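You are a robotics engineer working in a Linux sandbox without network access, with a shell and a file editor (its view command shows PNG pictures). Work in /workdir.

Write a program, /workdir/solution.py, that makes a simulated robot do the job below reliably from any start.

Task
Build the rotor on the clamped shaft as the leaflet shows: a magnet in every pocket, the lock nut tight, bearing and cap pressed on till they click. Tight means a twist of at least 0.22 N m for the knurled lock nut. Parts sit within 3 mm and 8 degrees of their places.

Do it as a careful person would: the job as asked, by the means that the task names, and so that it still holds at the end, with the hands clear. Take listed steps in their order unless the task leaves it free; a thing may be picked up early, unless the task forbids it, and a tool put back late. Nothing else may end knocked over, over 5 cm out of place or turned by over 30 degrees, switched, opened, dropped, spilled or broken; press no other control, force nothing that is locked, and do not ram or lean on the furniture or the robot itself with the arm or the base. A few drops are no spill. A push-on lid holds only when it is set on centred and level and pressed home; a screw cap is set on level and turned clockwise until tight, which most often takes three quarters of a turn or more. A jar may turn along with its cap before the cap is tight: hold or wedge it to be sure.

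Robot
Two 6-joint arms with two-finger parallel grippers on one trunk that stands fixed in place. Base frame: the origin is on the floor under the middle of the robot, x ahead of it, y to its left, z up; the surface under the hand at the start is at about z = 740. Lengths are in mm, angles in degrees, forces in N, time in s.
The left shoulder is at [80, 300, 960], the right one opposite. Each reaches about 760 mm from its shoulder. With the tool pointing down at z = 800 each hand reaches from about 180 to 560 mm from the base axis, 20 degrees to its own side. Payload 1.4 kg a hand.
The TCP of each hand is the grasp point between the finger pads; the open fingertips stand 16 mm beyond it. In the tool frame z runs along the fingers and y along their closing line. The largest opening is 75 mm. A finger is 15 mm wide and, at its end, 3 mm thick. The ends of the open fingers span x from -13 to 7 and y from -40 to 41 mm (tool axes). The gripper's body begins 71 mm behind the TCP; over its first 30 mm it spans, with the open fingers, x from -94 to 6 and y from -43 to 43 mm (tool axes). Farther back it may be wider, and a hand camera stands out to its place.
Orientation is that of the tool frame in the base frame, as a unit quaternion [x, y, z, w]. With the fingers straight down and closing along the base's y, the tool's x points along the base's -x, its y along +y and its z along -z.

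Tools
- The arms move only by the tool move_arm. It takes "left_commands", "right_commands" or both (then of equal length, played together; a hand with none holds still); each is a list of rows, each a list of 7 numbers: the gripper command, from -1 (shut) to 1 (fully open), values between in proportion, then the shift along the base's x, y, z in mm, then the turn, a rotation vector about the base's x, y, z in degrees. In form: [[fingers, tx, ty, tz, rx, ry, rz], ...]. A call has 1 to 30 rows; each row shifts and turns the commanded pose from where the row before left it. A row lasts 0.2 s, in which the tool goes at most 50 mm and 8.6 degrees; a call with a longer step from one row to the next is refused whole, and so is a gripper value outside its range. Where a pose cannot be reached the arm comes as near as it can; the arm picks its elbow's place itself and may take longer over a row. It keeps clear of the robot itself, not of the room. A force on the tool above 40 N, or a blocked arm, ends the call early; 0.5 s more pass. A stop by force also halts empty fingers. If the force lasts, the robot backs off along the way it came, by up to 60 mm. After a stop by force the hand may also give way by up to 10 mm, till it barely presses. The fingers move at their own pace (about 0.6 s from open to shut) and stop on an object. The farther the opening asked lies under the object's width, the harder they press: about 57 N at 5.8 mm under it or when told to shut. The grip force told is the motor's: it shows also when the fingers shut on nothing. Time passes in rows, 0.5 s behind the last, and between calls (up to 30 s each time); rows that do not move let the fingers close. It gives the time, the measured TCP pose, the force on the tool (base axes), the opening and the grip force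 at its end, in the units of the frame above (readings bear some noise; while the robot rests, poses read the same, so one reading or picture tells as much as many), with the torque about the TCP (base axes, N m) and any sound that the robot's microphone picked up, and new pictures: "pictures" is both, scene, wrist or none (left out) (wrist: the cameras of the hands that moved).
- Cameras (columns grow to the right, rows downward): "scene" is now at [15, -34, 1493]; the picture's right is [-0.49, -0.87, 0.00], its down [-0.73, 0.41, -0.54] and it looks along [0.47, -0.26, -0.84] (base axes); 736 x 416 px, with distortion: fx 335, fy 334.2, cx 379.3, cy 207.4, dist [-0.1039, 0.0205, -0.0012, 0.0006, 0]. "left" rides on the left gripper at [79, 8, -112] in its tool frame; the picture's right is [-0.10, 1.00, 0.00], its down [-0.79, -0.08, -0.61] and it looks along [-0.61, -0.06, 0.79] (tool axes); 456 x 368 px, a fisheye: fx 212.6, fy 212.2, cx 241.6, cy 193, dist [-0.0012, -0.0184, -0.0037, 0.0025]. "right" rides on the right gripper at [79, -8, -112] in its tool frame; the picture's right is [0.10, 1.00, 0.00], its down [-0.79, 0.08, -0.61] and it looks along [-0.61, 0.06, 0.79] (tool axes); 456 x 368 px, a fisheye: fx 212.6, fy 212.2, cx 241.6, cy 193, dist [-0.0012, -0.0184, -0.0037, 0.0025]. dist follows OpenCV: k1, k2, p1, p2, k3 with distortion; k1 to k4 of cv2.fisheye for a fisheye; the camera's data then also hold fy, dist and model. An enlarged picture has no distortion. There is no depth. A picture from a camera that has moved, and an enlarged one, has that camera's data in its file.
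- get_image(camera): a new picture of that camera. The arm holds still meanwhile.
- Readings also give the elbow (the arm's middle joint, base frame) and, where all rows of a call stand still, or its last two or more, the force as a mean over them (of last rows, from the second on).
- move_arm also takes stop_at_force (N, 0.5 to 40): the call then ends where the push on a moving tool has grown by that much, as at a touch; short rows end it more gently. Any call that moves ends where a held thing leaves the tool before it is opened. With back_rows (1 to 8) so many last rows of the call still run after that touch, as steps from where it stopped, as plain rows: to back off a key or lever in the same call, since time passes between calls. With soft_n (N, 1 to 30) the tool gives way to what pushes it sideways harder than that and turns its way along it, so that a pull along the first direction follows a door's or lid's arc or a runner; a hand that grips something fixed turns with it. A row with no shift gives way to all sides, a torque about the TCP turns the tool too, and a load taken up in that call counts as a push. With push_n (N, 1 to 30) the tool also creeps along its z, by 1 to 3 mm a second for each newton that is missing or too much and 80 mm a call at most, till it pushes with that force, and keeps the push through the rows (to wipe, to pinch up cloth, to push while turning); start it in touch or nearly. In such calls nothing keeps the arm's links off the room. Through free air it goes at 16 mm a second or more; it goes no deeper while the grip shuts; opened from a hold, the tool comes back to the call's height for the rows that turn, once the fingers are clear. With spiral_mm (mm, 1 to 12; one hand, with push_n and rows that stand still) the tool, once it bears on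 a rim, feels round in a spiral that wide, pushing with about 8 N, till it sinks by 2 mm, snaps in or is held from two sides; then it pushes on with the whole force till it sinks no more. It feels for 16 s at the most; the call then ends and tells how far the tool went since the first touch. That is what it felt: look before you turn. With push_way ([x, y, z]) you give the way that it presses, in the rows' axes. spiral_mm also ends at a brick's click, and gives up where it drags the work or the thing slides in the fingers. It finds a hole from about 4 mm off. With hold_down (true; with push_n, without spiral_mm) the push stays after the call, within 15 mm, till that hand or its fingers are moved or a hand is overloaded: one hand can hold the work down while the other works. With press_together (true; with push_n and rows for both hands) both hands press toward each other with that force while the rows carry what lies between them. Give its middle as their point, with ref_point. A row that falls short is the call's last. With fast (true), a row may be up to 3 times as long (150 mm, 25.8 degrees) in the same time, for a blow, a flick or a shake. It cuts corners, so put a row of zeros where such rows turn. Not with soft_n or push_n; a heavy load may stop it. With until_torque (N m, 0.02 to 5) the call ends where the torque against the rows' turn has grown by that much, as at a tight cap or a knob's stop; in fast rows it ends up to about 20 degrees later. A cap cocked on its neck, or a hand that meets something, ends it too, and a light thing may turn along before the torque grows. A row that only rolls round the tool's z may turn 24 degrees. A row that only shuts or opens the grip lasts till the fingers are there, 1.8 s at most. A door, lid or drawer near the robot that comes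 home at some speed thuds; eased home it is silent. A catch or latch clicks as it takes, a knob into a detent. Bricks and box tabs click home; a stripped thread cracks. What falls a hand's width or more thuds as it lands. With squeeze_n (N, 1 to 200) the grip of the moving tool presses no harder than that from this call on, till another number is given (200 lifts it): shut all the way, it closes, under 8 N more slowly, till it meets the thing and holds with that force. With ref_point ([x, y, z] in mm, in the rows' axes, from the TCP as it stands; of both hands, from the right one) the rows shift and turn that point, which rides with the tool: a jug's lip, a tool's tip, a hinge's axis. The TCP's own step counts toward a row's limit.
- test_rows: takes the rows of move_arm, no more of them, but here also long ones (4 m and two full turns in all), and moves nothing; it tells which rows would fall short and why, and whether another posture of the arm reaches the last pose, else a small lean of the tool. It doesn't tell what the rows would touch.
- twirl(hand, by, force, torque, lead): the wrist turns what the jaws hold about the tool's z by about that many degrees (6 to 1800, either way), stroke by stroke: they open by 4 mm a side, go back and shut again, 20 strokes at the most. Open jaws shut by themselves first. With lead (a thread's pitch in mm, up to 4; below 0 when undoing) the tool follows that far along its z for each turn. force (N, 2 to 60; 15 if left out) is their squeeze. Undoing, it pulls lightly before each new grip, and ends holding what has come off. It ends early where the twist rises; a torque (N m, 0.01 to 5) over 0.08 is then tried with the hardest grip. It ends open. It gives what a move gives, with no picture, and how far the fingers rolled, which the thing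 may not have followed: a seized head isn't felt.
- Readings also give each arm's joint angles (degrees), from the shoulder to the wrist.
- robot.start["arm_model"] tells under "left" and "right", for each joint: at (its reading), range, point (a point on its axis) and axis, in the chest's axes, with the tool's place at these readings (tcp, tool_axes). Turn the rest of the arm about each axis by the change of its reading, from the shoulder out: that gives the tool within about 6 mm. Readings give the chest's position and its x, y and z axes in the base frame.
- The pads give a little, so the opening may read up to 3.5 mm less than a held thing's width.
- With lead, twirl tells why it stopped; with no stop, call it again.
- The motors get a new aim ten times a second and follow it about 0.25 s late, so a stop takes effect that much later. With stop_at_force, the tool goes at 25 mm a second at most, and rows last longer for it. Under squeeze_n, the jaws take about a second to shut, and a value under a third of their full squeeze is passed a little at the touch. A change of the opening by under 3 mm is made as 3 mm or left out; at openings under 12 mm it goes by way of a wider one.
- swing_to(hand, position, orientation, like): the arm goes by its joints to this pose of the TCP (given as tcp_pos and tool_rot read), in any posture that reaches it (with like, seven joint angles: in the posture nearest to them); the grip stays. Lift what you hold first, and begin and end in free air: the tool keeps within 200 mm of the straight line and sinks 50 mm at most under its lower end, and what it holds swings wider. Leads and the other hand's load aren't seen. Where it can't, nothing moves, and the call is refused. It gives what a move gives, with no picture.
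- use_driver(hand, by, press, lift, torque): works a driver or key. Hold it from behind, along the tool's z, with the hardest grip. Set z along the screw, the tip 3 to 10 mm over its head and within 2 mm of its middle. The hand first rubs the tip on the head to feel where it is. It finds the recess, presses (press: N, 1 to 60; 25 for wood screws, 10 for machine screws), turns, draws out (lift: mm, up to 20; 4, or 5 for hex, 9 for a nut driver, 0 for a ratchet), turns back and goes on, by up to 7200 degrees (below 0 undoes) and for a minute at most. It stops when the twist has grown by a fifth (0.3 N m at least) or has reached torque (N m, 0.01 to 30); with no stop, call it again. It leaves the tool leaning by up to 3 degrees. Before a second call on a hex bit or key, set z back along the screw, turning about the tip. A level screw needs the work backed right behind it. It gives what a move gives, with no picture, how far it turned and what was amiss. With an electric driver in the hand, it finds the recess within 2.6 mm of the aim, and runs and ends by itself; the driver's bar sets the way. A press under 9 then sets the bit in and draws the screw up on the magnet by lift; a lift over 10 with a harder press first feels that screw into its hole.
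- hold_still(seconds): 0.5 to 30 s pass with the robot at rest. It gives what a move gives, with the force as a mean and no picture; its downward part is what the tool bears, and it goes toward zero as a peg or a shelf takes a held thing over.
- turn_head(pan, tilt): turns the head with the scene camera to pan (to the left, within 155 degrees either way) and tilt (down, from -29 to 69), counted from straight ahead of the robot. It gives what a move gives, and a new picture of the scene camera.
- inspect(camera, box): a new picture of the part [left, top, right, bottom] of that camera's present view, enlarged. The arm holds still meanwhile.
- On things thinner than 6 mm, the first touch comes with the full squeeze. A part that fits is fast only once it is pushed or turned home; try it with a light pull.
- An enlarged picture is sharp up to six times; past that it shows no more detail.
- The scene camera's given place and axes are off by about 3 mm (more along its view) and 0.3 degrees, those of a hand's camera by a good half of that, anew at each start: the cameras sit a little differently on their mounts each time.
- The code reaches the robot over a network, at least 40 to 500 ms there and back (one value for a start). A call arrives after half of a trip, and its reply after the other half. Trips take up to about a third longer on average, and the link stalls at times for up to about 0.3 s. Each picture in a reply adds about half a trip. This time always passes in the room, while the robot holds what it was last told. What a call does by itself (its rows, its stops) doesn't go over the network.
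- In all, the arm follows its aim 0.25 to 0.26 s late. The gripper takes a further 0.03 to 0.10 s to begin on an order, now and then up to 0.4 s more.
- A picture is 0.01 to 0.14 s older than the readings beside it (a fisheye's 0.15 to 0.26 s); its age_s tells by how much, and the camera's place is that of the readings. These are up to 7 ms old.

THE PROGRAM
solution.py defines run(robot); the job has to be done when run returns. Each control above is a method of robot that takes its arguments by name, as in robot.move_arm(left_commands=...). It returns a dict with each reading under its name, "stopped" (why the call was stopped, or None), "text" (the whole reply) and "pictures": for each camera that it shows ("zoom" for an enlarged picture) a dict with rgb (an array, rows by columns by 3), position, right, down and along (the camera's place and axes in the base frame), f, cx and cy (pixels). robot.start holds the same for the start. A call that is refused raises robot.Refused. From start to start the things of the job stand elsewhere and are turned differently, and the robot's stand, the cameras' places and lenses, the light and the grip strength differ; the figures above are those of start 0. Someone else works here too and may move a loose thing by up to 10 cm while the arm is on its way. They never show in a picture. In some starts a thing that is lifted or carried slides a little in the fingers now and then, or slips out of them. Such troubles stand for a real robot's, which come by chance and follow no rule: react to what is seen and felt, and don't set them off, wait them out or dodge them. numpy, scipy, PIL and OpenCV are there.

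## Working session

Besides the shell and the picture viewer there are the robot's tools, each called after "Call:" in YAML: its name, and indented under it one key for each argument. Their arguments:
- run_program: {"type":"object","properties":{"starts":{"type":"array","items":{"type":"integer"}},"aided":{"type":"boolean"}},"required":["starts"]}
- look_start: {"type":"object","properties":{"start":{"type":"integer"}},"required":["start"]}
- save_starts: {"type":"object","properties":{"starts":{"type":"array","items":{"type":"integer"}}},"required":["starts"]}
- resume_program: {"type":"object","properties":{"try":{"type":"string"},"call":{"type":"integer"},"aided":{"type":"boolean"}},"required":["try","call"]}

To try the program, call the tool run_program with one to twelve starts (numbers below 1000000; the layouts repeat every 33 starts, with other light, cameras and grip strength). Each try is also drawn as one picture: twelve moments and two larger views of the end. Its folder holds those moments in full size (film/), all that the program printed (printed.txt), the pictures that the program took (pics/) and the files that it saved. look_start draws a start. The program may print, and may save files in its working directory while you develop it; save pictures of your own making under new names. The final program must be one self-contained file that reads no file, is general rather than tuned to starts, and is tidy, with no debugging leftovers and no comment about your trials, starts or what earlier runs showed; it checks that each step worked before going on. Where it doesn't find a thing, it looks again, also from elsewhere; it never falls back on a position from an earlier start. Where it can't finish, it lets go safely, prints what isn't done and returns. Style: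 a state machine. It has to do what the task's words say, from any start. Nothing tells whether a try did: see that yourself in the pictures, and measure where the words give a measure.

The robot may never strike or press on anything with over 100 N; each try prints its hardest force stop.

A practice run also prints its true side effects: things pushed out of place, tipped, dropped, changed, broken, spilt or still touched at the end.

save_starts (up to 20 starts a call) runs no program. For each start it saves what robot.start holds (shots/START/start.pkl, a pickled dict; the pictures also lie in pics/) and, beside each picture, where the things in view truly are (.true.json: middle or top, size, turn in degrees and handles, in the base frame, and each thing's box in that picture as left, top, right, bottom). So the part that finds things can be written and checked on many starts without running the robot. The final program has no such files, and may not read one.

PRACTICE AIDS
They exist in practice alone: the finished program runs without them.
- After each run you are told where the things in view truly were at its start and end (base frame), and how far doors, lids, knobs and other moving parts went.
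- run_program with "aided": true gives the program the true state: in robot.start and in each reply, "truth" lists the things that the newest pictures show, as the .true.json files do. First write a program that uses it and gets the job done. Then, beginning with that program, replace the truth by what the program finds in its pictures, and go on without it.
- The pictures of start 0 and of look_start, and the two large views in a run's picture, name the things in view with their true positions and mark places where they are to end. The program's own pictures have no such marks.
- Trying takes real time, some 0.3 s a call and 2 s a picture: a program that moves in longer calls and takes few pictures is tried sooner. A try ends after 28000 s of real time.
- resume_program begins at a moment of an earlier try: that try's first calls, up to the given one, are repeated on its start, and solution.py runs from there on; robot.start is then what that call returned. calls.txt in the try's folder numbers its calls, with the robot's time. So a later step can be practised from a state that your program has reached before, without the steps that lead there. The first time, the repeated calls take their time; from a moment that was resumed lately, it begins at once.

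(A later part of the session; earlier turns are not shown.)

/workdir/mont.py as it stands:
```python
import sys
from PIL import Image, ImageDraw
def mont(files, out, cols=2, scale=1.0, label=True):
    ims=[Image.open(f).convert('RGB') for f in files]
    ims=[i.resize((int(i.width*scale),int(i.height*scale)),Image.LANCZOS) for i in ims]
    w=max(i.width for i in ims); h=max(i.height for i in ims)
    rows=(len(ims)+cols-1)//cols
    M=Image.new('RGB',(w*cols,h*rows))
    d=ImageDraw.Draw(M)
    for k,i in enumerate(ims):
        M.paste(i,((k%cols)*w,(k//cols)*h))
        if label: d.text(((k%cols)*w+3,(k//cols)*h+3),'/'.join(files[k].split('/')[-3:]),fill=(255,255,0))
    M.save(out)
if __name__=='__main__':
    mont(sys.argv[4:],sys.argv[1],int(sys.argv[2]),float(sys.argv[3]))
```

Call:
run_program:
  starts: [14]
  aided: true

```text
start 14: the program crashed; ended at 4 s after 8 calls; force stops 0; side effects: none; picture: runs/003_start14/film.png
truly, at the start (base frame, mm): balance disc middle [474.0, -272.0, 759.0], turned -103.0 degrees; rotor core middle [535.0, -18.0, 753.0], turned 0.0 degrees; magnet block middle [333.0, 241.0, 759.0], turned -70.0 degrees; magnet block middle [349.0, 198.0, 759.0], turned -70.0 degrees; magnet block middle [365.0, 155.0, 759.0], turned -70.0 degrees; magnet block middle [380.0, 112.0, 759.0], turned -70.0 degrees; magnet block middle [385.0, 260.0, 759.0], turned -70.0 degrees; magnet block middle [401.0, 217.0, 759.0], turned -70.0 degrees; balance disc middle [452.0, -364.0, 759.0], turned -103.0 degrees; rotor core middle [313.0, -73.0, 753.0], turned -149.0 degrees; magnet block middle [416.0, 174.0, 759.0], turned -70.0 degrees; magnet block middle [432.0, 130.0, 759.0], turned -70.0 degrees;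 magnet block middle [437.0, 279.0, 759.0], turned -70.0 degrees; magnet block middle [452.0, 236.0, 759.0], turned -70.0 degrees; magnet block middle [468.0, 193.0, 759.0], turned -70.0 degrees; magnet block middle [484.0, 149.0, 759.0], turned -70.0 degrees
truly, at the end (base frame, mm): balance disc middle [474.0, -272.0, 759.0], turned -103.0 degrees; rotor core middle [535.0, -18.0, 753.0], turned 0.0 degrees; magnet block middle [333.0, 241.0, 759.0], turned -70.0 degrees; magnet block middle [349.0, 198.0, 759.0], turned -70.0 degrees; magnet block middle [365.0, 155.0, 759.0], turned -70.0 degrees; magnet block middle [380.0, 112.0, 759.0], turned -70.0 degrees; magnet block middle [385.0, 260.0, 759.0], turned -70.0 degrees; magnet block middle [401.0, 217.0, 759.0], turned -70.0 degrees; balance disc middle [452.0, -364.0, 759.0], turned -103.0 degrees; rotor core middle [313.0, -73.0, 753.0], turned -149.0 degrees; magnet block middle [416.0, 174.0, 759.0], turned -70.0 degrees; magnet block middle [432.0, 130.0, 759.0], turned -70.0 degrees; magnet block middle [437.0, 279.0, 759.0], turned -70.0 degrees; magnet block middle [452.0, 236.0, 759.0], turned -70.0 degrees; magnet block middle [468.0, 193.0, 759.0], turned -70.0 degrees; magnet block middle [484.0, 149.0, 759.0], turned -70.0 degrees
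foot_top_z': [757.0, 762.0]}
    {'name': 'rotor core', 'centre': [535.0, -18.0, 753.0], 'size': [58.0, 58.0, 26.0], 'yaw': 0.0, 'tilt': 0, 'foot_top_z': [740.0, 766.0]}
    {'name': 'balance disc', 'centre': [452.0, -364.0, 759.0], 'size': [57.0, 57.0, 5.0], 'yaw': -103.0, 'tilt': 0, 'foot_top_z': [757.0, 762.0]}
    {'name': 'rotor core', 'centre': [313.0, -73.0, 753.0], 'size': [58.0, 58.0, 26.0], 'yaw': -149.0, 'tilt': 0, 'foot_top_z': [740.0, 766.0]}
disc 4711.1 (416, 736, 3)
    {'name': 'balance disc', 'centre': [474.0, -272.0, 759.0], 'size': [57.0, 57.0, 5.0], 'yaw': -103.0, 'tilt': 0, 'foot_top_z': [757.0, 762.0]}
    {'name': 'rotor core', 'centre': [535.0, -18.0, 753.0], 'size': [58.0, 58.0, 26.0], 'yaw': 0.0, 'tilt': 0, 'foot_top_z': [740.0, 766.0]}
    {'name': 'balance disc', 'centre': [452.0, -364.0, 759.0], 'size': [57.0, 57.0, 5.0], 'yaw': -103.0, 'tilt': 0, 'foot_top_z': [757.0, 762.0]}
    {'name': 'rotor core', 'centre': [313.0, -73.0, 753.0], 'size': [58.0, 58.0, 26.0], 'yaw': -149.0, 'tilt': 0, 'foot_top_z': [740.0, 766.0]}
mag 4747.2 (416, 736, 3)
    {'name': 'balance disc', 'centre': [474.0, -272.0, 759.0], 'size': [57.0, 57.0, 5.0], 'yaw': -103.0, 'tilt': 0, 'foot_top_z': [757.0, 762.0]}
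    {'name': 'rotor core', 'centre': [535.0, -18.0, 753.0], 'size': [58.0, 58.0, 26.0], 'yaw': 0.0, 'tilt': 0, 'foot_top_z': [740.0, 766.0]}
    {'name': 'balance disc', 'centre': [452.0, -364.0, 759.0], 'size': [57.0, 57.0, 5.0], 'yaw': -103.0, 'tilt': 0, 'foot_top_z': [757.0, 762.0]}
    {'name': 'rotor core', 'centre': [313.0, -73.0, 753.0], 'size': [58.0, 58.0, 26.0], 'yaw': -149.0, 'tilt': 0, 'foot_top_z': [740.0, 766.0]}
Traceback (most recent call last):
  File "solution.py", line 25, in run
    c('l%d%d'%(i,j),305+j*45,25+i*38,45)
    ~^^^^^^^^^^^^^^^^^^^^^^^^^^^^^^^^^^^
  File "solution.py", line 14, in c
    z(name,'scene',[u-w,v-w*0.56,u+w,v+w*0.56])
    ~^^^^^^^^^^^^^^^^^^^^^^^^^^^^^^^^^^^^^^^^^^
  File "solution.py", line 7, in z
    r = robot.inspect(camera=cam, box=box)
Refused: -0.20000000000000284 is not a number from 0 to 416
```

```bash
cd /workdir; R=runs/003_start14; head -3 $R/printed.txt; python3 mont.py /tmp/m1.png 2 1 $R/shaft.png $R/core.png $R/nut.png $R/bear.png $R/cap.png $R/disc.png $R/mag.png
```

```text
/workdir/runs/003_start14 2 ['.link', 'solution.py', 'printed.txt', 'pics']
True
shaft 2416.2 (416, 736, 3)
```

View /tmp/m1.png

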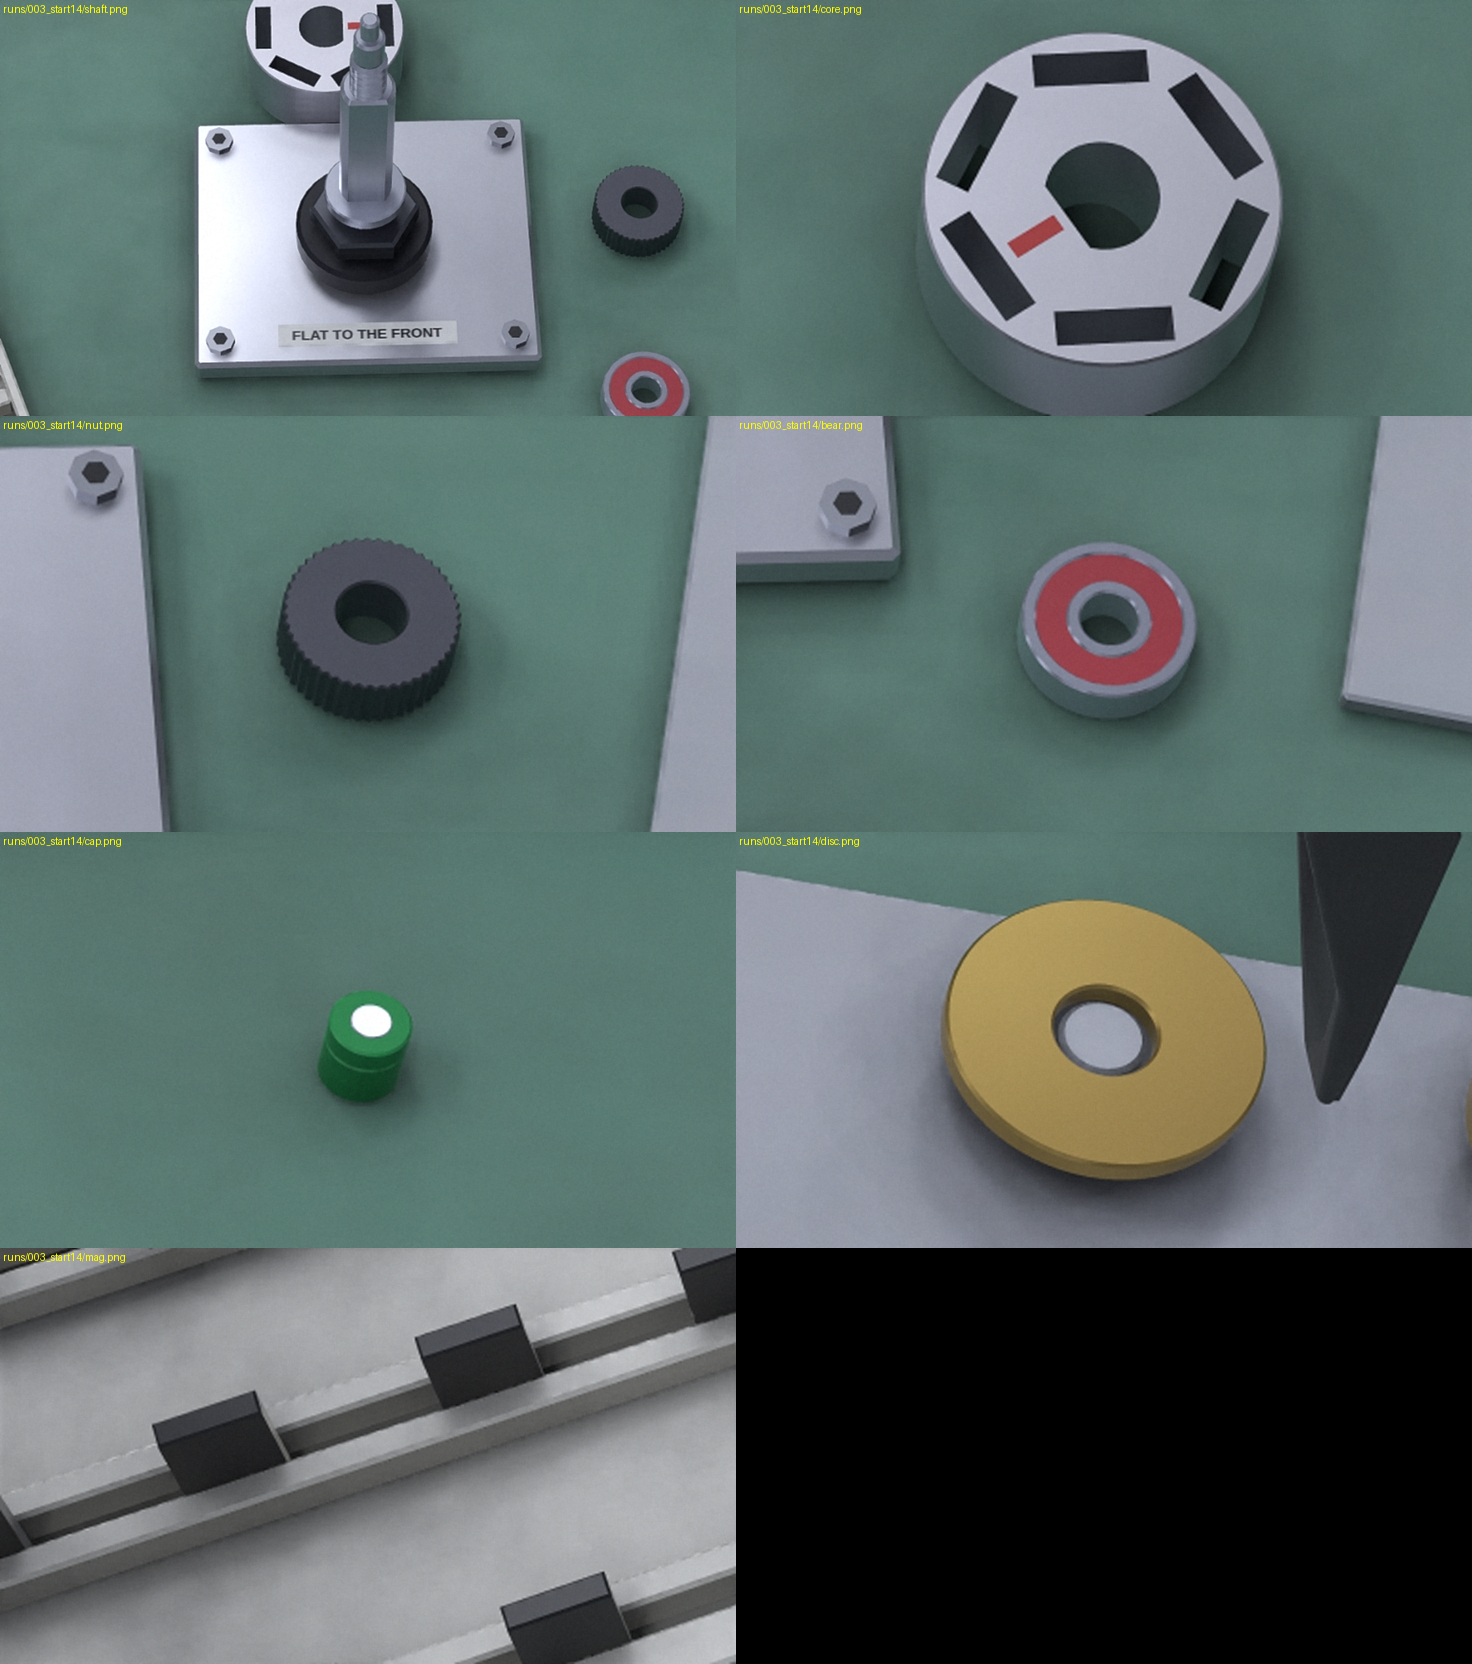

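```bash
mkdir -p /workdir/dev; cd /workdir; cat > dev/geo.py <<'EOF'
import numpy as np, cv2, json
from scipy.spatial.transform import Rotation as Rot
from PIL import Image
def camR(p): 
    R=np.array([p['right'],p['down'],p['along']],float).T
    u,_,vt=np.linalg.svd(R); return u@vt
def project(p, X):
    X=np.atleast_2d(np.asarray(X,float)); c=(X-np.asarray(p['position']))@camR(p)
    f=p['f']; fy=p.get('fy',f); m=p.get('model')
    if m=='fisheye':
        r=np.hypot(c[:,0],c[:,1]); th=np.arctan2(r,c[:,2]); k=p['dist']
        td=th*(1+k[0]*th**2+k[1]*th**4+k[2]*th**6+k[3]*th**8); s=td/np.maximum(r,1e-9)
        x,y=c[:,0]*s,c[:,1]*s
    else:
        x,y=c[:,0]/c[:,2],c[:,1]/c[:,2]
        if m=='radial':
            k1,k2,p1,p2,k3=p['dist']; r2=x*x+y*y; d=1+k1*r2+k2*r2**2+k3*r2**3
            x,y=x*d+2*p1*x*y+p2*(r2+2*x*x), y*d+p1*(r2+2*y*y)+2*p2*x*y
    return np.c_[f*x+p['cx'],fy*y+p['cy']]
def rays(p, uv):
    uv=np.atleast_2d(np.asarray(uv,float)); f=p['f']; fy=p.get('fy',f); m=p.get('model')
    K=np.array([[f,0,p['cx']],[0,fy,p['cy']],[0,0,1.]])
    if m=='fisheye': n=cv2.fisheye.undistortPoints(uv[:,None],K,np.array(p['dist']))[:,0]
    elif m=='radial': n=cv2.undistortPointsIter(uv[:,None],K,np.array(p['dist']),None,None,(3,50,1e-9))[:,0]
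    else: n=np.c_[(uv[:,0]-p['cx'])/f,(uv[:,1]-p['cy'])/fy]
    d=np.c_[n,np.ones(len(n))]@camR(p).T
    return d/np.linalg.norm(d,axis=1)[:,None]
def onz(p,uv,z):
    d=rays(p,uv); o=np.asarray(p['position']); return o+d*((z-o[2])/d[:,2])[:,None]
def load(path):
    p=json.load(open(path+'.json')); p['rgb']=np.array(Image.open(path+'.png').convert('RGB')); return p
EOF
python3 - <<'EOF'
import sys; sys.path.insert(0,'/workdir/dev')
from geo import *
np.set_printoptions(precision=1,suppress=True)
p=load('runs/003_start14/pics/001_zoom'); print({k:v for k,v in p.items() if k!='rgb'})
print(onz(p,[[219,138],[501,132],[220,338],[515,332]],754))
print(onz(p,[[197,126],[521,120],[195,364],[541,357]],750))
c=onz(p,[[219,138],[501,132],[220,338],[515,332]],754).mean(0); print(c)
for z in range(760,920,10): print(z,project(p,[c[0],c[1],z]))
p=load('runs/003_start14/pics/002_zoom')
pts=[[1032,56],[1147,50],[1149,81],[1034,87],[1054,312],[1172,306],[1175,339],[1057,345],[1045,186],[1092,248],[1161,196],[1102,142],[924,200],[1282,200]]
X=onz(p,np.array(pts)-[736,0],766); print(X); 
print(np.linalg.norm(X[0]-X[1]),np.linalg.norm(X[1]-X[2]),np.linalg.norm(X[:4].mean(0)-X[4:8].mean(0))/2, np.linalg.norm(X[8]-X[9]))
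c=X[:8].mean(0);print(c,np.linalg.norm(X-c,axis=1))
EOF
```

```text
{'position': [18.7, -1.8, 1487.7], 'right': [-0.0278, -0.9996, 0.0], 'down': [-0.8798, 0.0245, -0.4747], 'along': [0.4745, -0.0132, -0.8801], 'f': 2416.2, 'cx': 326.9, 'cy': 333.3, 'age_s': 0.026}
[[495.4  23.9 754. ]
 [495.1 -78.  754. ]
 [413.5  24.1 754. ]
 [413.  -77.7 754. ]]
[[503.4  32.  750. ]
 [502.7 -86.  750. ]
 [405.7  32.9 750. ]
 [405.1 -86.5 750. ]]
[454.2 -26.9 754. ]
760 [[364. 224.]]
770 [[364.4 209.1]]
780 [[364.8 194. ]]
790 [[365.2 178.5]]
800 [[365.6 162.7]]
810 [[366.  146.6]]
820 [[366.5 130.1]]
830 [[366.9 113.2]]
840 [[367.4  96. ]]
850 [[367.8  78.3]]
860 [[368.3  60.3]]
870 [[368.8  41.8]]
880 [[369.3  22.9]]
890 [[369.8   3.5]]
900 [[370.3 -16.3]]
910 [[370.8 -36.7]]
[[337.7 -60.3 766. ]
 [338.3 -79.1 766. ]
 [332.8 -79.  766. ]
 [332.2 -60.3 766. ]
 [293.4 -61.2 766. ]
 [293.8 -80.  766. ]
 [288.3 -80.1 766. ]
 [287.8 -61.4 766. ]
 [314.9 -61.1 766. ]
 [304.  -67.9 766. ]
 [312.6 -79.6 766. ]
 [322.3 -70.7 766. ]
 [313.  -41.5 766. ]
 [311.4 -99.  766. ]]
18.826760310459683 5.504571629948091 22.215853301887208 12.849803026966908
[313.  -70.2 766. ] [26.6 26.8 21.6 21.6 21.6 21.6 26.7 26.7  9.3  9.3  9.4  9.2 28.7 28.8]
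```

```bash
cd /workdir; cat > dev/h.py <<'EOF'
import numpy as np, pickle
from scipy.spatial.transform import Rotation as Rot
from PIL import Image
np.set_printoptions(precision=2,suppress=True,linewidth=200)
DOWN=Rot.from_quat([0,1,0,0])
def yawR(deg): return Rot.from_euler('z',deg,degrees=True)*DOWN
class H:
    def __init__(s,robot):
        s.robot=robot; s.r=robot.start; s.log=[]
        s.cmd={h:(np.array(s.r[h+'_tcp_pos'],float),Rot.from_quat(s.r[h+'_tool_rot'])) for h in('left','right')}
        s.g={'left':1,'right':1}
    def rec(s,tag,r,show=None):
        s.r=r; s.log.append((tag,dict(s.cmd),r)); pickle.dump(s.log,open('log.pkl','wb'))
        if show: s.show(show,tag)
        return r
    def pose(s,h): return np.array(s.r[h+'_tcp_pos'],float),Rot.from_quat(s.r[h+'_tool_rot'])
    def show(s,h,tag=''):
        p,R=s.pose(h); cp,cR=s.cmd[h]; r=s.r
        print(tag,'t',r['t'],'p',p,'dp',p-cp,'dR',(R*cR.inv()).as_rotvec(degrees=True),'F',r[h+'_contact_force'],'w',r[h+'_grip_width'],'q',r[h+'_joint angles'],r['stopped'] or '')
    def goto(s,h,p,R=None,g=None,step=40,rstep=7,tag='goto',hold=0,**kw):
        cp,cR=s.cmd[h]; R=cR if R is None else R; p=np.array(p,float)
        if g is not None: s.g[h]=g
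        d=p-cp; rv=(R*cR.inv()).as_rotvec(degrees=True)
        n=int(max(1,np.ceil(np.linalg.norm(d)/step),np.ceil(np.linalg.norm(rv)/rstep)))
        rows=[[s.g[h],*map(float,d/n),*map(float,rv/n)]]*n+[[s.g[h],0,0,0,0,0,0]]*hold
        s.cmd[h]=(p,R)
        while rows:
            r=s.robot.move_arm(**{h+'_commands':rows[:30]},**kw); rows=rows[30:]
        return s.rec(tag,r,h)
    def rel(s,h,d,**kw): return s.goto(h,s.cmd[h][0]+np.array(d,float),**kw)
    def zoom(s,cam,box,tag='zoom'): return s.rec(tag,s.robot.inspect(camera=cam,box=[float(b) for b in box]))['pictures']['zoom']
    def img(s,cam,tag='img'): return s.rec(tag,s.robot.get_image(camera=cam))['pictures'][cam]
EOF
cat > solution.py <<'EOF'
import sys; sys.path.insert(0,'/workdir/dev')
from h import *; from geo import *
def run(robot):
    s=H(robot); h='right'
    s.goto(h,[400,-300,950],yawR(0))
    print(s.r['text'])
    s.goto(h,[454,-27,930],yawR(0))
    s.rec('hold',robot.hold_still(seconds=1),h)
    s.img(h); s.zoom(h,[170,120,330,250])
    for ax in range(3):
        for sg in (1,-1):
            for i in range(10):
                d=np.zeros(3); d[ax]=sg*1.0; s.rel(h,d,tag='ax%d %d'%(ax,sg))
    s.goto(h,[520,-27,930],yawR(0))
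    s.goto(h,[520,-27,850],yawR(0))
    s.img(h)
    s.goto(h,[520,-27,930],yawR(0))
    s.goto(h,[400,-27,930],yawR(0))
    s.goto(h,[400,-27,850],yawR(0))
    s.img(h); s.zoom(h,[170,150,330,280])
    s.goto(h,[400,-27,930],yawR(0))
    for a in (30,60,90,120,60,0,-60,-90):
        s.goto(h,[454,-27,930],yawR(a),tag='yaw%d'%a)
        s.zoom(h,[170,110,330,240])
EOF
```

```text
(no output)
```

Call:
run_program:
  starts: [14]

```text
start 14: the program ran to its end; ended at 86 s after 90 calls; force stops 0; side effects: none; picture: runs/004_start14/film.png
truly, at the start (base frame, mm): balance disc middle [474.0, -272.0, 759.0], turned -103.0 degrees; rotor core middle [535.0, -18.0, 753.0], turned 0.0 degrees; magnet block middle [333.0, 241.0, 759.0], turned -70.0 degrees; magnet block middle [349.0, 198.0, 759.0], turned -70.0 degrees; magnet block middle [365.0, 155.0, 759.0], turned -70.0 degrees; magnet block middle [380.0, 112.0, 759.0], turned -70.0 degrees; magnet block middle [385.0, 260.0, 759.0], turned -70.0 degrees; magnet block middle [401.0, 217.0, 759.0], turned -70.0 degrees; balance disc middle [452.0, -364.0, 759.0], turned -103.0 degrees; rotor core middle [313.0, -73.0, 753.0], turned -149.0 degrees; magnet block middle [416.0, 174.0, 759.0], turned -70.0 degrees; magnet block middle [432.0, 130.0, 759.0], turned -70.0 degrees; magnet block middle [437.0, 279.0, 759.0], turned -70.0 degrees; magnet block middle [452.0, 236.0, 759.0], turned -70.0 degrees; magnet block middle [468.0, 193.0, 759.0], turned -70.0 degrees; magnet block middle [484.0, 149.0, 759.0], turned -70.0 degrees
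truly, at the end (base frame, mm): balance disc middle [474.0, -272.0, 759.0], turned -103.0 degrees; rotor core middle [535.0, -18.0, 753.0], turned 0.0 degrees; magnet block middle [333.0, 241.0, 759.0], turned -70.0 degrees; magnet block middle [349.0, 198.0, 759.0], turned -70.0 degrees; magnet block middle [365.0, 155.0, 759.0], turned -70.0 degrees; magnet block middle [380.0, 112.0, 759.0], turned -70.0 degrees; magnet block middle [385.0, 260.0, 759.0], turned -70.0 degrees; magnet block middle [401.0, 217.0, 759.0], turned -70.0 degrees; balance disc middle [452.0, -364.0, 759.0], turned -103.0 degrees; rotor core middle [313.0, -73.0, 753.0], turned -149.0 degrees; magnet block middle [416.0, 174.0, 759.0], turned -70.0 degrees; magnet block middle [432.0, 130.0, 759.0], turned -70.0 degrees; magnet block middle [437.0, 279.0, 759.0], turned -70.0 degrees; magnet block middle [452.0, 236.0, 759.0], turned -70.0 degrees; magnet block middle [468.0, 193.0, 759.0], turned -70.0 degrees; magnet block middle [484.0, 149.0, 759.0], turned -70.0 degrees
0, 0.6, 0.0] w 74.9 q [26.9, 50.6, 0.0, 43.1, 85.9, 89.7, 27.0] 
ax2 -1 t 59.4 p [438.2 -84.7 929.7] dp [-15.8 -57.7  -1.3] dR [ 0.46 -0.11 -0.11] F [1.3, 0.5, 0.5] w 74.9 q [26.9, 50.6, 0.0, 43.5, 85.6, 89.7, 27.0] 
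ax2 -1 t 60.3 p [437.4 -85.1 928.7] dp [-16.6 -58.1  -1.3] dR [ 0.34  0.   -0.11] F [1.7, 1.2, -0.3] w 74.9 q [26.9, 50.4, 0.0, 44.0, 85.4, 89.7, 27.0] 
goto t 61.2 p [457.1 -80.3 932.2] dp [-62.9 -53.3   2.2] dR [ 1.83 -3.21 -0.11] F [-3.0, -1.7, -1.4] w 74.9 q [26.4, 53.3, 0.0, 37.5, 85.6, 89.8, 26.5] 
goto t 62.3 p [447.  -86.5 848.2] dp [-73.  -59.5  -1.8] dR [ 0.46 -0.23 -0.11] F [3.1, 1.2, -0.8] w 74.9 q [26.2, 52.4, 0.0, 58.8, 68.4, 89.7, 26.4] 
goto t 63.7 p [454.8 -83.4 932.4] dp [-65.2 -56.4   2.4] dR [ 1.6  -2.63 -0.11] F [-5.6, -2.8, -1.8] w 74.9 q [26.2, 52.7, 0.0, 38.5, 85.7, 89.7, 26.3] 
goto t 65.0 p [329.1 -85.9 929.2] dp [-70.9 -58.9  -0.8] dR [ 0.46 -0.23  0.  ] F [3.3, 2.0, 0.9] w 74.9 q [34.2, 23.9, 0.0, 87.1, 68.5, 89.7, 34.2] 
goto t 66.1 p [329.1 -85.8 853.8] dp [-70.9 -58.8   3.8] dR [ 0.92 -0.8  -0.11] F [0.7, 0.9, 0.3] w 74.9 q [34.2, 27.6, 0.0, 99.3, 51.9, 89.7, 34.3] 
goto t 67.8 p [327.1 -87.4 928.7] dp [-72.9 -60.4  -1.3] dR [ 0.57 -0.34  0.  ] F [0.3, -0.9, -0.9] w 74.9 q [34.2, 23.3, 0.0, 88.0, 68.1, 89.7, 34.2] 
yaw30 t 69.5 p [382.1 -85.4 931.6] dp [-71.9 -58.4   1.6] dR [ 1.26 -0.73 -0.09] F [-1.9, -1.3, -0.1] w 74.9 q [33.1, 35.4, 0.0, 68.8, 74.4, 89.4, 3.1] 
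yaw60 t 71.5 p [382.8 -87.2 927.5] dp [-71.2 -60.2  -2.5] dR [ 0.6   0.34 -0.57] F [0.7, 1.2, 0.4] w 74.9 q [35.7, 35.7, 0.0, 69.5, 74.7, 89.3, -23.7] 
yaw90 t 73.5 p [382.7 -88.3 928.6] dp [-71.3 -61.3  -1.4] dR [ 0.65  0.65 -0.49] F [4.2, 2.4, 0.9] w 74.9 q [38.0, 32.3, 0.0, 74.7, 73.2, 89.0, -51.5] 
yaw120 t 75.5 p [381.9 -87.6 929.2] dp [-72.1 -60.6  -0.8] dR [ 0.18  1.22 -0.26] F [-3.1, -2.9, -1.0] w 74.9 q [39.5, 27.9, 0.0, 81.2, 71.8, 89.1, -80.2] 
yaw60 t 78.3 p [382.8 -84.9 930.6] dp [-71.2 -57.9   0.6] dR [ 1.21 -0.49  0.16] F [1.5, 2.1, 0.9] w 74.9 q [36.0, 34.9, 0.0, 69.9, 74.1, 89.3, -24.1] 
yaw0 t 81.2 p [380.7 -85.2 929. ] dp [-73.3 -58.2  -1. ] dR [ 0.34 -0.46  0.34] F [3.2, 0.8, -0.2] w 74.9 q [30.5, 34.4, 0.0, 71.2, 73.9, 90.0, 30.1] 
yaw-60 t 84.0 p [380.7 -85.1 928.5] dp [-73.3 -58.1  -1.5] dR [-0.47 -0.13  0.41] F [1.5, 0.6, 1.1] w 74.9 q [27.4, 25.9, 0.0, 84.2, 69.9, 90.4, 87.0] 
yaw-90 t 86.0 p [383.4 -88.1 928.3] dp [-70.6 -61.1  -1.7] dR [-0.81 -0.16  0.16] F [2.8, 1.5, 1.0] w 74.9 q [27.8, 21.2, 0.0, 90.9, 68.0, 90.9, 117.6]
```

```bash
cd /workdir; head -90 runs/004_start14/printed.txt | cut -c1-190
```

```text
goto t 1.1 p [ 398.8 -300.9  946.2] dp [-1.2 -0.9 -3.8] dR [ 0.    0.46 -0.11] F [-2.6, 0.1, -1.9] w 74.9 q [-0.1, 25.2, 0.0, 81.5, 73.7, 90.0, -0.1] 
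t: 1.1
left_tcp_pos: [396.1, 300.1, 884.9]
left_tool_rot: [0.004, 1.0, 0.004, -0.004]
left_contact_force: [0.5, -0.5, -0.3]
left_wrist_torque: [-0.02, 0.03, -0.02]
left_grip_width: 74.9
left_grip_force: 0.2
left_joint angles: [0.3, 27.0, 0.0, 93.0, 60.5, 90.5, -0.2]
left_elbow: [200.0, 298.9, 1195.0]
right_tcp_pos: [398.8, -300.9, 946.2]
right_tool_rot: [0.001, 1.0, 0.0, -0.004]
right_contact_force: [-2.6, 0.1, -1.9]
right_wrist_torque: [0.01, -0.04, 0.03]
right_grip_width: 74.9
right_grip_force: 0.0
right_joint angles: [-0.1, 25.2, 0.0, 81.5, 73.7, 90.0, -0.1]
right_elbow: [192.1, -300.1, 1198.9]
right joints allow a turn about the tool's z of: [120.0, -120.0]
chest position: [-0.1, 0.1, 959.9]
chest axes: [[1.0, 0.0, 0.0], [0.0, 1.0, 0.0], [0.0, 0.0, 1.0]]
head pan, tilt: [-1.6, 61.7]
goto t 3.0 p [448.1 -80.8 932.5] dp [ -5.9 -53.8   2.5] dR [ 1.26 -1.83  0.11] F [-2.4, -1.1, -1.5] w 74.9 q [26.8, 52.1, 0.0, 39.8, 85.9, 89.6, 26.7] 
hold t 4.7 p [448.2 -80.8 932.7] dp [ -5.8 -53.8   2.7] dR [ 1.37 -1.95  0.11] F [-2.3, -0.6, -1.2] w 74.9 q [26.8, 52.1, 0.0, 39.8, 85.8, 89.6, 26.7] 
ax0 1 t 6.2 p [448.2 -80.7 932.7] dp [ -6.8 -53.7   2.7] dR [ 1.37 -1.95  0.11] F [-1.5, -1.8, -1.6] w 74.9 q [26.8, 52.1, 0.0, 39.8, 85.8, 89.6, 26.7] 
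ax0 1 t 7.1 p [452.3 -79.2 933.2] dp [ -3.7 -52.2   3.2] dR [ 1.6  -2.75  0.23] F [3.1, 2.5, 1.5] w 74.9 q [26.8, 52.6, 0.0, 38.6, 85.7, 89.7, 26.6] 
ax0 1 t 8.0 p [452.2 -79.5 932.8] dp [ -4.8 -52.5   2.8] dR [ 1.6  -2.52  0.11] F [0.5, 0.3, -0.6] w 74.9 q [26.7, 52.6, 0.0, 38.6, 85.8, 89.7, 26.6] 
ax0 1 t 8.9 p [452.6 -79.4 932.5] dp [ -5.4 -52.4   2.5] dR [ 1.72 -2.63  0.  ] F [-1.3, -0.3, -0.9] w 74.9 q [26.7, 52.7, 0.0, 38.5, 85.7, 89.7, 26.6] 
ax0 1 t 9.8 p [452.6 -79.4 932.6] dp [ -6.4 -52.4   2.6] dR [ 1.72 -2.63  0.  ] F [-1.2, -0.8, -1.4] w 74.9 q [26.7, 52.7, 0.0, 38.5, 85.7, 89.7, 26.6] 
ax0 1 t 10.7 p [453.2 -80.3 932.4] dp [ -6.8 -53.3   2.4] dR [ 1.6  -2.75  0.  ] F [-1.3, -0.4, -0.6] w 74.9 q [26.6, 52.7, 0.0, 38.5, 85.7, 89.7, 26.6] 
ax0 1 t 11.6 p [453.1 -80.2 932.4] dp [ -7.9 -53.2   2.4] dR [ 1.6  -2.63  0.  ] F [-1.7, -0.7, -0.6] w 74.9 q [26.6, 52.7, 0.0, 38.5, 85.7, 89.7, 26.6] 
ax0 1 t 12.5 p [455.5 -79.3 932.3] dp [ -6.5 -52.3   2.3] dR [ 1.83 -2.98  0.  ] F [-2.3, -0.5, -1.2] w 74.9 q [26.6, 53.2, 0.0, 37.7, 85.6, 89.7, 26.6] 
ax0 1 t 13.5 p [456.4 -78.9 931.7] dp [ -6.6 -51.9   1.7] dR [ 1.83 -3.09  0.  ] F [-5.9, -3.7, -1.9] w 74.9 q [26.6, 53.4, 0.0, 37.5, 85.6, 89.7, 26.6] 
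ax0 1 t 14.4 p [457.5 -79.1 931.4] dp [ -6.5 -52.1   1.4] dR [ 1.95 -3.21  0.  ] F [-2.3, -1.6, -1.3] w 74.9 q [26.5, 53.5, 0.0, 37.3, 85.5, 89.7, 26.5] 
ax0 -1 t 15.3 p [457.6 -79.4 931.6] dp [ -5.4 -52.4   1.6] dR [ 1.95 -3.21  0.  ] F [-1.4, -0.4, -1.7] w 74.9 q [26.5, 53.5, 0.0, 37.3, 85.5, 89.7, 26.5] 
ax0 -1 t 16.2 p [454.9 -80.3 928.4] dp [ -7.1 -53.3  -1.6] dR [ 1.49 -2.41 -0.11] F [0.1, 0.2, -0.2] w 74.9 q [26.5, 53.5, 0.0, 38.0, 85.6, 89.7, 26.5] 
ax0 -1 t 17.1 p [453.1 -81.1 927.4] dp [ -7.9 -54.1  -2.6] dR [ 1.26 -1.95 -0.11] F [1.2, 0.8, 0.8] w 74.9 q [26.5, 53.4, 0.0, 38.5, 85.7, 89.7, 26.5] 
ax0 -1 t 18.3 p [450.6 -82.9 928.2] dp [ -9.4 -55.9  -1.8] dR [ 1.26 -1.6  -0.11] F [4.9, 2.8, 1.1] w 74.9 q [26.4, 52.8, 0.0, 39.6, 85.7, 89.7, 26.5] 
ax0 -1 t 19.1 p [448.2 -82.8 928. ] dp [-10.8 -55.8  -2. ] dR [ 1.03 -1.26  0.  ] F [1.6, 0.4, 0.2] w 74.9 q [26.6, 52.6, 0.0, 40.0, 85.8, 89.7, 26.6] 
ax0 -1 t 20.1 p [444.  -84.4 927.5] dp [-14.  -57.4  -2.5] dR [ 0.57 -0.57  0.11] F [1.3, 0.3, -0.3] w 74.9 q [26.6, 51.9, 0.0, 41.5, 85.8, 89.7, 26.6] 
ax0 -1 t 21.0 p [441.3 -85.6 928.2] dp [-15.7 -58.6  -1.8] dR [ 0.46 -0.23  0.11] F [0.2, -0.1, -0.4] w 74.9 q [26.7, 51.3, 0.0, 42.5, 85.8, 89.7, 26.6] 
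ax0 -1 t 21.9 p [440.1 -85.9 928.4] dp [-15.9 -58.9  -1.6] dR [ 0.34 -0.23  0.11] F [2.2, 0.8, 1.5] w 74.9 q [26.7, 51.0, 0.0, 43.0, 85.7, 89.7, 26.6] 
ax0 -1 t 22.8 p [439.6 -86.  928.6] dp [-15.4 -59.   -1.4] dR [ 0.34 -0.11  0.11] F [0.7, 0.5, -0.1] w 74.9 q [26.7, 50.9, 0.0, 43.2, 85.6, 89.7, 26.6] 
ax0 -1 t 23.6 p [438.1 -86.3 927.4] dp [-15.9 -59.3  -2.6] dR [0.34 0.11 0.11] F [1.6, 0.4, 0.9] w 74.9 q [26.8, 50.4, 0.0, 44.3, 85.2, 89.7, 26.7] 
ax1 1 t 24.6 p [437.6 -86.  927.2] dp [-16.4 -60.   -2.8] dR [0.34 0.23 0.11] F [0.2, -0.3, 0.2] w 74.9 q [26.8, 50.4, 0.0, 44.3, 85.2, 89.7, 26.7] 
ax1 1 t 25.4 p [437.5 -85.8 927.7] dp [-16.5 -60.8  -2.3] dR [0.34 0.11 0.11] F [-3.0, -1.6, -1.4] w 74.9 q [26.9, 50.4, 0.0, 44.3, 85.2, 89.7, 26.8] 
ax1 1 t 26.4 p [439.1 -83.6 930.6] dp [-14.9 -59.6   0.6] dR [ 0.57 -0.46  0.11] F [-0.6, -1.1, -1.1] w 74.9 q [27.0, 50.4, 0.0, 43.5, 85.3, 89.7, 26.9] 
ax1 1 t 27.3 p [440.  -81.9 932.9] dp [-14.  -58.9   2.9] dR [ 0.8  -0.92  0.11] F [-1.2, -0.9, -0.8] w 74.9 q [27.1, 50.6, 0.0, 42.6, 85.6, 89.7, 27.0] 
ax1 1 t 28.1 p [439.2 -80.7 932.8] dp [-14.8 -58.7   2.8] dR [ 0.8 -0.8  0. ] F [-3.9, -1.5, -1.5] w 74.9 q [27.3, 50.7, 0.0, 42.5, 85.8, 89.7, 27.3] 
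ax1 1 t 29.2 p [441.1 -79.2 933.3] dp [-12.9 -58.2   3.3] dR [ 0.92 -1.15  0.11] F [-0.8, -1.0, -1.4] w 74.9 q [27.3, 51.1, 0.0, 41.6, 85.9, 89.7, 27.3] 
ax1 1 t 30.1 p [441.5 -78.  933.6] dp [-12.5 -58.    3.6] dR [ 1.03 -1.15  0.  ] F [-1.0, -0.8, -0.6] w 74.9 q [27.4, 51.3, 0.0, 41.2, 86.0, 89.7, 27.4] 
ax1 1 t 31.0 p [441.4 -77.4 933. ] dp [-12.6 -58.4   3. ] dR [ 1.03 -1.26  0.  ] F [-1.4, -1.0, -0.9] w 74.9 q [27.5, 51.3, 0.0, 41.2, 85.9, 89.7, 27.5] 
ax1 1 t 31.9 p [441.2 -76.9 933. ] dp [-12.8 -58.9   3. ] dR [ 1.03 -1.26  0.  ] F [-2.0, -0.7, -0.6] w 74.9 q [27.6, 51.3, 0.0, 41.2, 85.9, 89.7, 27.6] 
ax1 1 t 32.8 p [441.6 -74.6 933.3] dp [-12.4 -57.6   3.3] dR [ 1.15 -1.49  0.  ] F [-1.2, -1.6, -0.3] w 74.9 q [27.8, 51.5, 0.0, 40.7, 85.9, 89.7, 27.7] 
ax1 -1 t 33.7 p [441.9 -74.9 933.3] dp [-12.1 -56.9   3.3] dR [ 1.15 -1.6   0.  ] F [-1.9, -0.5, 0.4] w 74.9 q [27.7, 51.5, 0.0, 40.7, 85.8, 89.7, 27.7] 
ax1 -1 t 34.6 p [442.6 -75.3 933.7] dp [-11.4 -56.3   3.7] dR [ 1.15 -1.6   0.  ] F [0.4, -0.1, 0.1] w 74.9 q [27.7, 51.5, 0.0, 40.7, 85.8, 89.7, 27.7] 
ax1 -1 t 35.7 p [441.2 -77.5 930.6] dp [-12.8 -57.5   0.6] dR [ 0.92 -1.03 -0.23] F [4.5, 2.4, 0.9] w 74.9 q [27.5, 51.5, 0.0, 41.5, 85.8, 89.7, 27.7] 
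ax1 -1 t 36.6 p [440.  -78.2 929.1] dp [-14.  -57.2  -0.9] dR [ 0.69 -0.57 -0.23] F [1.5, 0.3, 1.8] w 74.9 q [27.5, 51.6, 0.0, 41.7, 85.8, 89.7, 27.7] 
ax1 -1 t 37.5 p [438.  -79.7 927.6] dp [-16.  -57.7  -2.4] dR [ 0.46 -0.11 -0.11] F [-2.5, -0.8, -1.2] w 74.9 q [27.5, 51.5, 0.0, 42.3, 85.9, 89.7, 27.6] 
ax1 -1 t 38.4 p [438.4 -80.4 928.7] dp [-15.6 -57.4  -1.3] dR [ 0.57 -0.23 -0.11] F [5.3, 3.1, 0.5] w 74.9 q [27.4, 51.2, 0.0, 42.6, 85.8, 89.7, 27.5] 
ax1 -1 t 39.3 p [437.5 -81.1 928.1] dp [-16.5 -57.1  -1.9] dR [ 0.46  0.   -0.11] F [1.6, 0.1, 0.5] w 74.9 q [27.3, 51.0, 0.0, 43.0, 85.8, 89.7, 27.5] 
ax1 -1 t 40.2 p [437.5 -82.  927.9] dp [-16.5 -57.   -2.1] dR [ 0.34  0.   -0.11] F [-0.9, -0.6, -0.3] w 74.9 q [27.2, 51.1, 0.0, 43.0, 85.8, 89.7, 27.4] 
ax1 -1 t 41.1 p [436.8 -83.1 928. ] dp [-17.2 -57.1  -2. ] dR [ 0.34  0.23 -0.11] F [-4.1, -2.1, -1.5] w 74.9 q [27.2, 50.7, 0.0, 43.6, 85.7, 89.7, 27.3] 
ax1 -1 t 42.0 p [437.3 -83.5 928.2] dp [-16.7 -56.5  -1.8] dR [ 0.34  0.   -0.11] F [1.5, 0.8, -0.2] w 74.9 q [27.1, 50.6, 0.0, 43.8, 85.4, 89.7, 27.2] 
ax2 1 t 42.9 p [437.8 -84.1 930.1] dp [-16.2 -57.1  -0.9] dR [ 0.34 -0.23 -0.11] F [-1.7, -0.8, -0.3] w 74.9 q [27.0, 50.6, 0.0, 43.5, 85.7, 89.7, 27.1] 
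ax2 1 t 43.8 p [437.5 -83.2 930.2] dp [-16.5 -56.2  -1.8] dR [ 0.34 -0.23 -0.11] F [2.6, 1.3, 0.8] w 74.9 q [27.1, 50.5, 0.0, 43.4, 85.6, 89.7, 27.2] 
ax2 1 t 44.8 p [438.2 -83.9 932. ] dp [-15.8 -56.9  -1. ] dR [ 0.46 -0.46 -0.11] F [-1.3, -1.1, -0.8] w 74.9 q [27.0, 50.5, 0.0, 43.0, 85.9, 89.7, 27.1] 
ax2 1 t 45.6 p [438.3 -83.8 932.1] dp [-15.7 -56.8  -1.9] dR [ 0.46 -0.46 -0.11] F [-0.9, 0.9, -1.1] w 74.9 q [27.0, 50.5, 0.0, 43.0, 85.9, 89.7, 27.1] 
ax2 1 t 46.6 p [442.1 -82.6 937.4] dp [-11.9 -55.6   2.4] dR [ 1.15 -1.49 -0.11] F [-1.9, -1.0, -1.0] w 74.9 q [26.9, 50.5, 0.0, 41.7, 86.0, 89.7, 27.0] 
ax2 1 t 47.5 p [442.3 -82.3 937.9] dp [-11.7 -55.3   1.9] dR [ 1.03 -1.6  -0.11] F [-1.9, -0.5, -1.1] w 74.9 q [27.0, 50.5, 0.0, 41.6, 86.0, 89.7, 27.1] 
ax2 1 t 48.4 p [442.5 -82.5 937.7] dp [-11.5 -55.5   0.7] dR [ 1.03 -1.6  -0.11] F [0.7, 0.8, 0.3] w 74.9 q [26.9, 50.5, 0.0, 41.6, 86.0, 89.7, 27.0] 
ax2 1 t 49.3 p [444.2 -81.3 938.9] dp [ -9.8 -54.3   0.9] dR [ 1.37 -1.95 -0.11] F [-1.5, -0.7, -1.1] w 74.9 q [26.9, 50.6, 0.0, 41.0, 86.0, 89.7, 27.0] 
ax2 1 t 50.2 p [444.1 -81.1 939. ] dp [ -9.9 -54.1   0. ] dR [ 1.37 -1.95 -0.11] F [-1.0, -1.0, -0.9] w 74.9 q [27.0, 50.6, 0.0, 40.9, 86.0, 89.7, 27.0] 
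ax2 1 t 51.1 p [444.4 -81.4 939.4] dp [ -9.6 -54.4  -0.6] dR [ 1.37 -2.06 -0.11] F [-1.4, -0.4, -0.9] w 74.9 q [26.9, 50.6, 0.0, 40.9, 86.0, 89.7, 27.0] 
ax2 -1 t 52.0 p [445.1 -80.5 940. ] dp [ -8.9 -53.5   1. ] dR [ 1.49 -2.29 -0.11] F [-1.4, -0.1, -0.1] w 74.9 q [27.0, 50.6, 0.0, 40.7, 86.0, 89.7, 27.0] 
ax2 -1 t 52.9 p [445.4 -80.7 939.9] dp [ -8.6 -53.7   1.9] dR [ 1.49 -2.29 -0.11] F [-2.2, 0.1, 0.2] w 74.9 q [26.9, 50.6, 0.0, 40.7, 86.0, 89.7, 27.0] 
ax2 -1 t 53.8 p [442.7 -82.2 936.7] dp [-11.3 -55.2  -0.3] dR [ 1.15 -1.49 -0.11] F [0.0, 1.3, -0.1] w 74.9 q [26.9, 50.7, 0.0, 41.5, 86.0, 89.7, 27.0] 
ax2 -1 t 54.7 p [442.2 -82.5 935.8] dp [-11.8 -55.5  -0.2] dR [ 0.92 -1.26 -0.11] F [1.2, 0.2, 0.3] w 74.9 q [26.9, 50.7, 0.0, 41.7, 86.0, 89.7, 27.0] 
ax2 -1 t 55.6 p [442.1 -82.5 935.7] dp [-11.9 -55.5   0.7] dR [ 0.92 -1.26 -0.11] F [-0.3, 0.2, 0.3] w 74.9 q [26.9, 50.7, 0.0, 41.7, 86.0, 89.7, 27.0] 
ax2 -1 t 56.5 p [441.6 -83.  934.7] dp [-12.4 -56.    0.7] dR [ 0.92 -1.15 -0.11] F [0.6, 0.2, -0.8] w 74.9 q [26.9, 50.7, 0.0, 41.9, 85.9, 89.7, 27.0] 
ax2 -1 t 57.6 p [439.1 -84.2 932. ] dp [-14.9 -57.2  -1. ] dR [ 0.57 -0.46 -0.11] F [1.2, 1.6, -0.5] w 74.9 q [26.9, 50.6, 0.0, 42.8, 85.9, 89.7, 27.0] 
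ax2 -1 t 58.5 p [438.2 -84.6 930.9] dp [-15.8 -57.6  -1.1] dR [ 0.46 -0.23 -0.11] F [2.0, 0.6, 0.0] w 74.9 q [26.9, 50.6, 0.0, 43.1, 85.9, 89.7, 27.0] 
ax2 -1 t 59.4 p [438.2 -84.7 929.7] dp [-15.8 -57.7  -1.3] dR [ 0.46 -0.11 -0.11] F [1.3, 0.5, 0.5] w 74.9 q [26.9, 50.6, 0.0, 43.5, 85.6, 89.7, 27.0] 
ax2 -1 t 60.3 p [437.4 -85.1 928.7] dp [-16.6 -58.1  -1.3] dR [ 0.34  0.   -0.11] F [1.7, 1.2, -0.3] w 74.9 q [26.9, 50.4, 0.0, 44.0, 85.4, 89.7, 27.0] 
goto t 61.2 p [457.1 -80.3 932.2] dp [-62.9 -53.3   2.2] dR [ 1.83 -3.21 -0.11] F [-3.0, -1.7, -1.4] w 74.9 q [26.4, 53.3, 0.0, 37.5, 85.6, 89.8, 26.5] 
goto t 62.3 p [447.  -86.5 848.2] dp [-73.  -59.5  -1.8] dR [ 0.46 -0.23 -0.11] F [3.1, 1.2, -0.8] w 74.9 q [26.2, 52.4, 0.0, 58.8, 68.4, 89.7, 26.4] 
goto t 63.7 p [454.8 -83.4 932.4] dp [-65.2 -56.4   2.4] dR [ 1.6  -2.63 -0.11] F [-5.6, -2.8, -1.8] w 74.9 q [26.2, 52.7, 0.0, 38.5, 85.7, 89.7, 26.3] 
goto t 65.0 p [329.1 -85.9 929.2] dp [-70.9 -58.9  -0.8] dR [ 0.46 -0.23  0.  ] F [3.3, 2.0, 0.9] w 74.9 q [34.2, 23.9, 0.0, 87.1, 68.5, 89.7, 34.2] 
goto t 66.1 p [329.1 -85.8 853.8] dp [-70.9 -58.8   3.8] dR [ 0.92 -0.8  -0.11] F [0.7, 0.9, 0.3] w 74.9 q [34.2, 27.6, 0.0, 99.3, 51.9, 89.7, 34.3] 
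goto t 67.8 p [327.1 -87.4 928.7] dp [-72.9 -60.4  -1.3] dR [ 0.57 -0.34  0.  ] F [0.3, -0.9, -0.9] w 74.9 q [34.2, 23.3, 0.0, 88.0, 68.1, 89.7, 34.2] 
```

```bash
cd /workdir; R=runs/004_start14/pics; ls $R | grep png | tr '\n' ' '; cat $R/002_zoom.json;  cat $R/001_right.json; python3 mont.py /tmp/m1.png 3 1 $R/001_right.png $R/002_zoom.png $R/003_right.png $R/004_right.png $R/005_zoom.png $R/007_zoom.png
```

```text
000_left.png 000_right.png 000_scene.png 004_right.png 005_zoom.png 079_right.png 084_right.png 085_zoom.png 088_zoom.png 091_zoom.png 093_zoom.png 095_zoom.png 098_zoom.png 100_zoom.png 103_zoom.png 105_zoom.png cat: runs/004_start14/pics/002_zoom.json: No such file or directory
cat: runs/004_start14/pics/001_right.json: No such file or directory
Traceback (most recent call last):
  File "/workdir/mont.py", line 15, in <module>
    mont(sys.argv[4:],sys.argv[1],int(sys.argv[2]),float(sys.argv[3]))
    ~~~~^^^^^^^^^^^^^^^^^^^^^^^^^^^^^^^^^^^^^^^^^^^^^^^^^^^^^^^^^^^^^^
  File "/workdir/mont.py", line 4, in mont
    ims=[Image.open(f).convert('RGB') for f in files]
         ~~~~~~~~~~^^^
FileNotFoundError: [Errno 2] No such file or directory: 'runs/004_start14/pics/001_right.png'
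```

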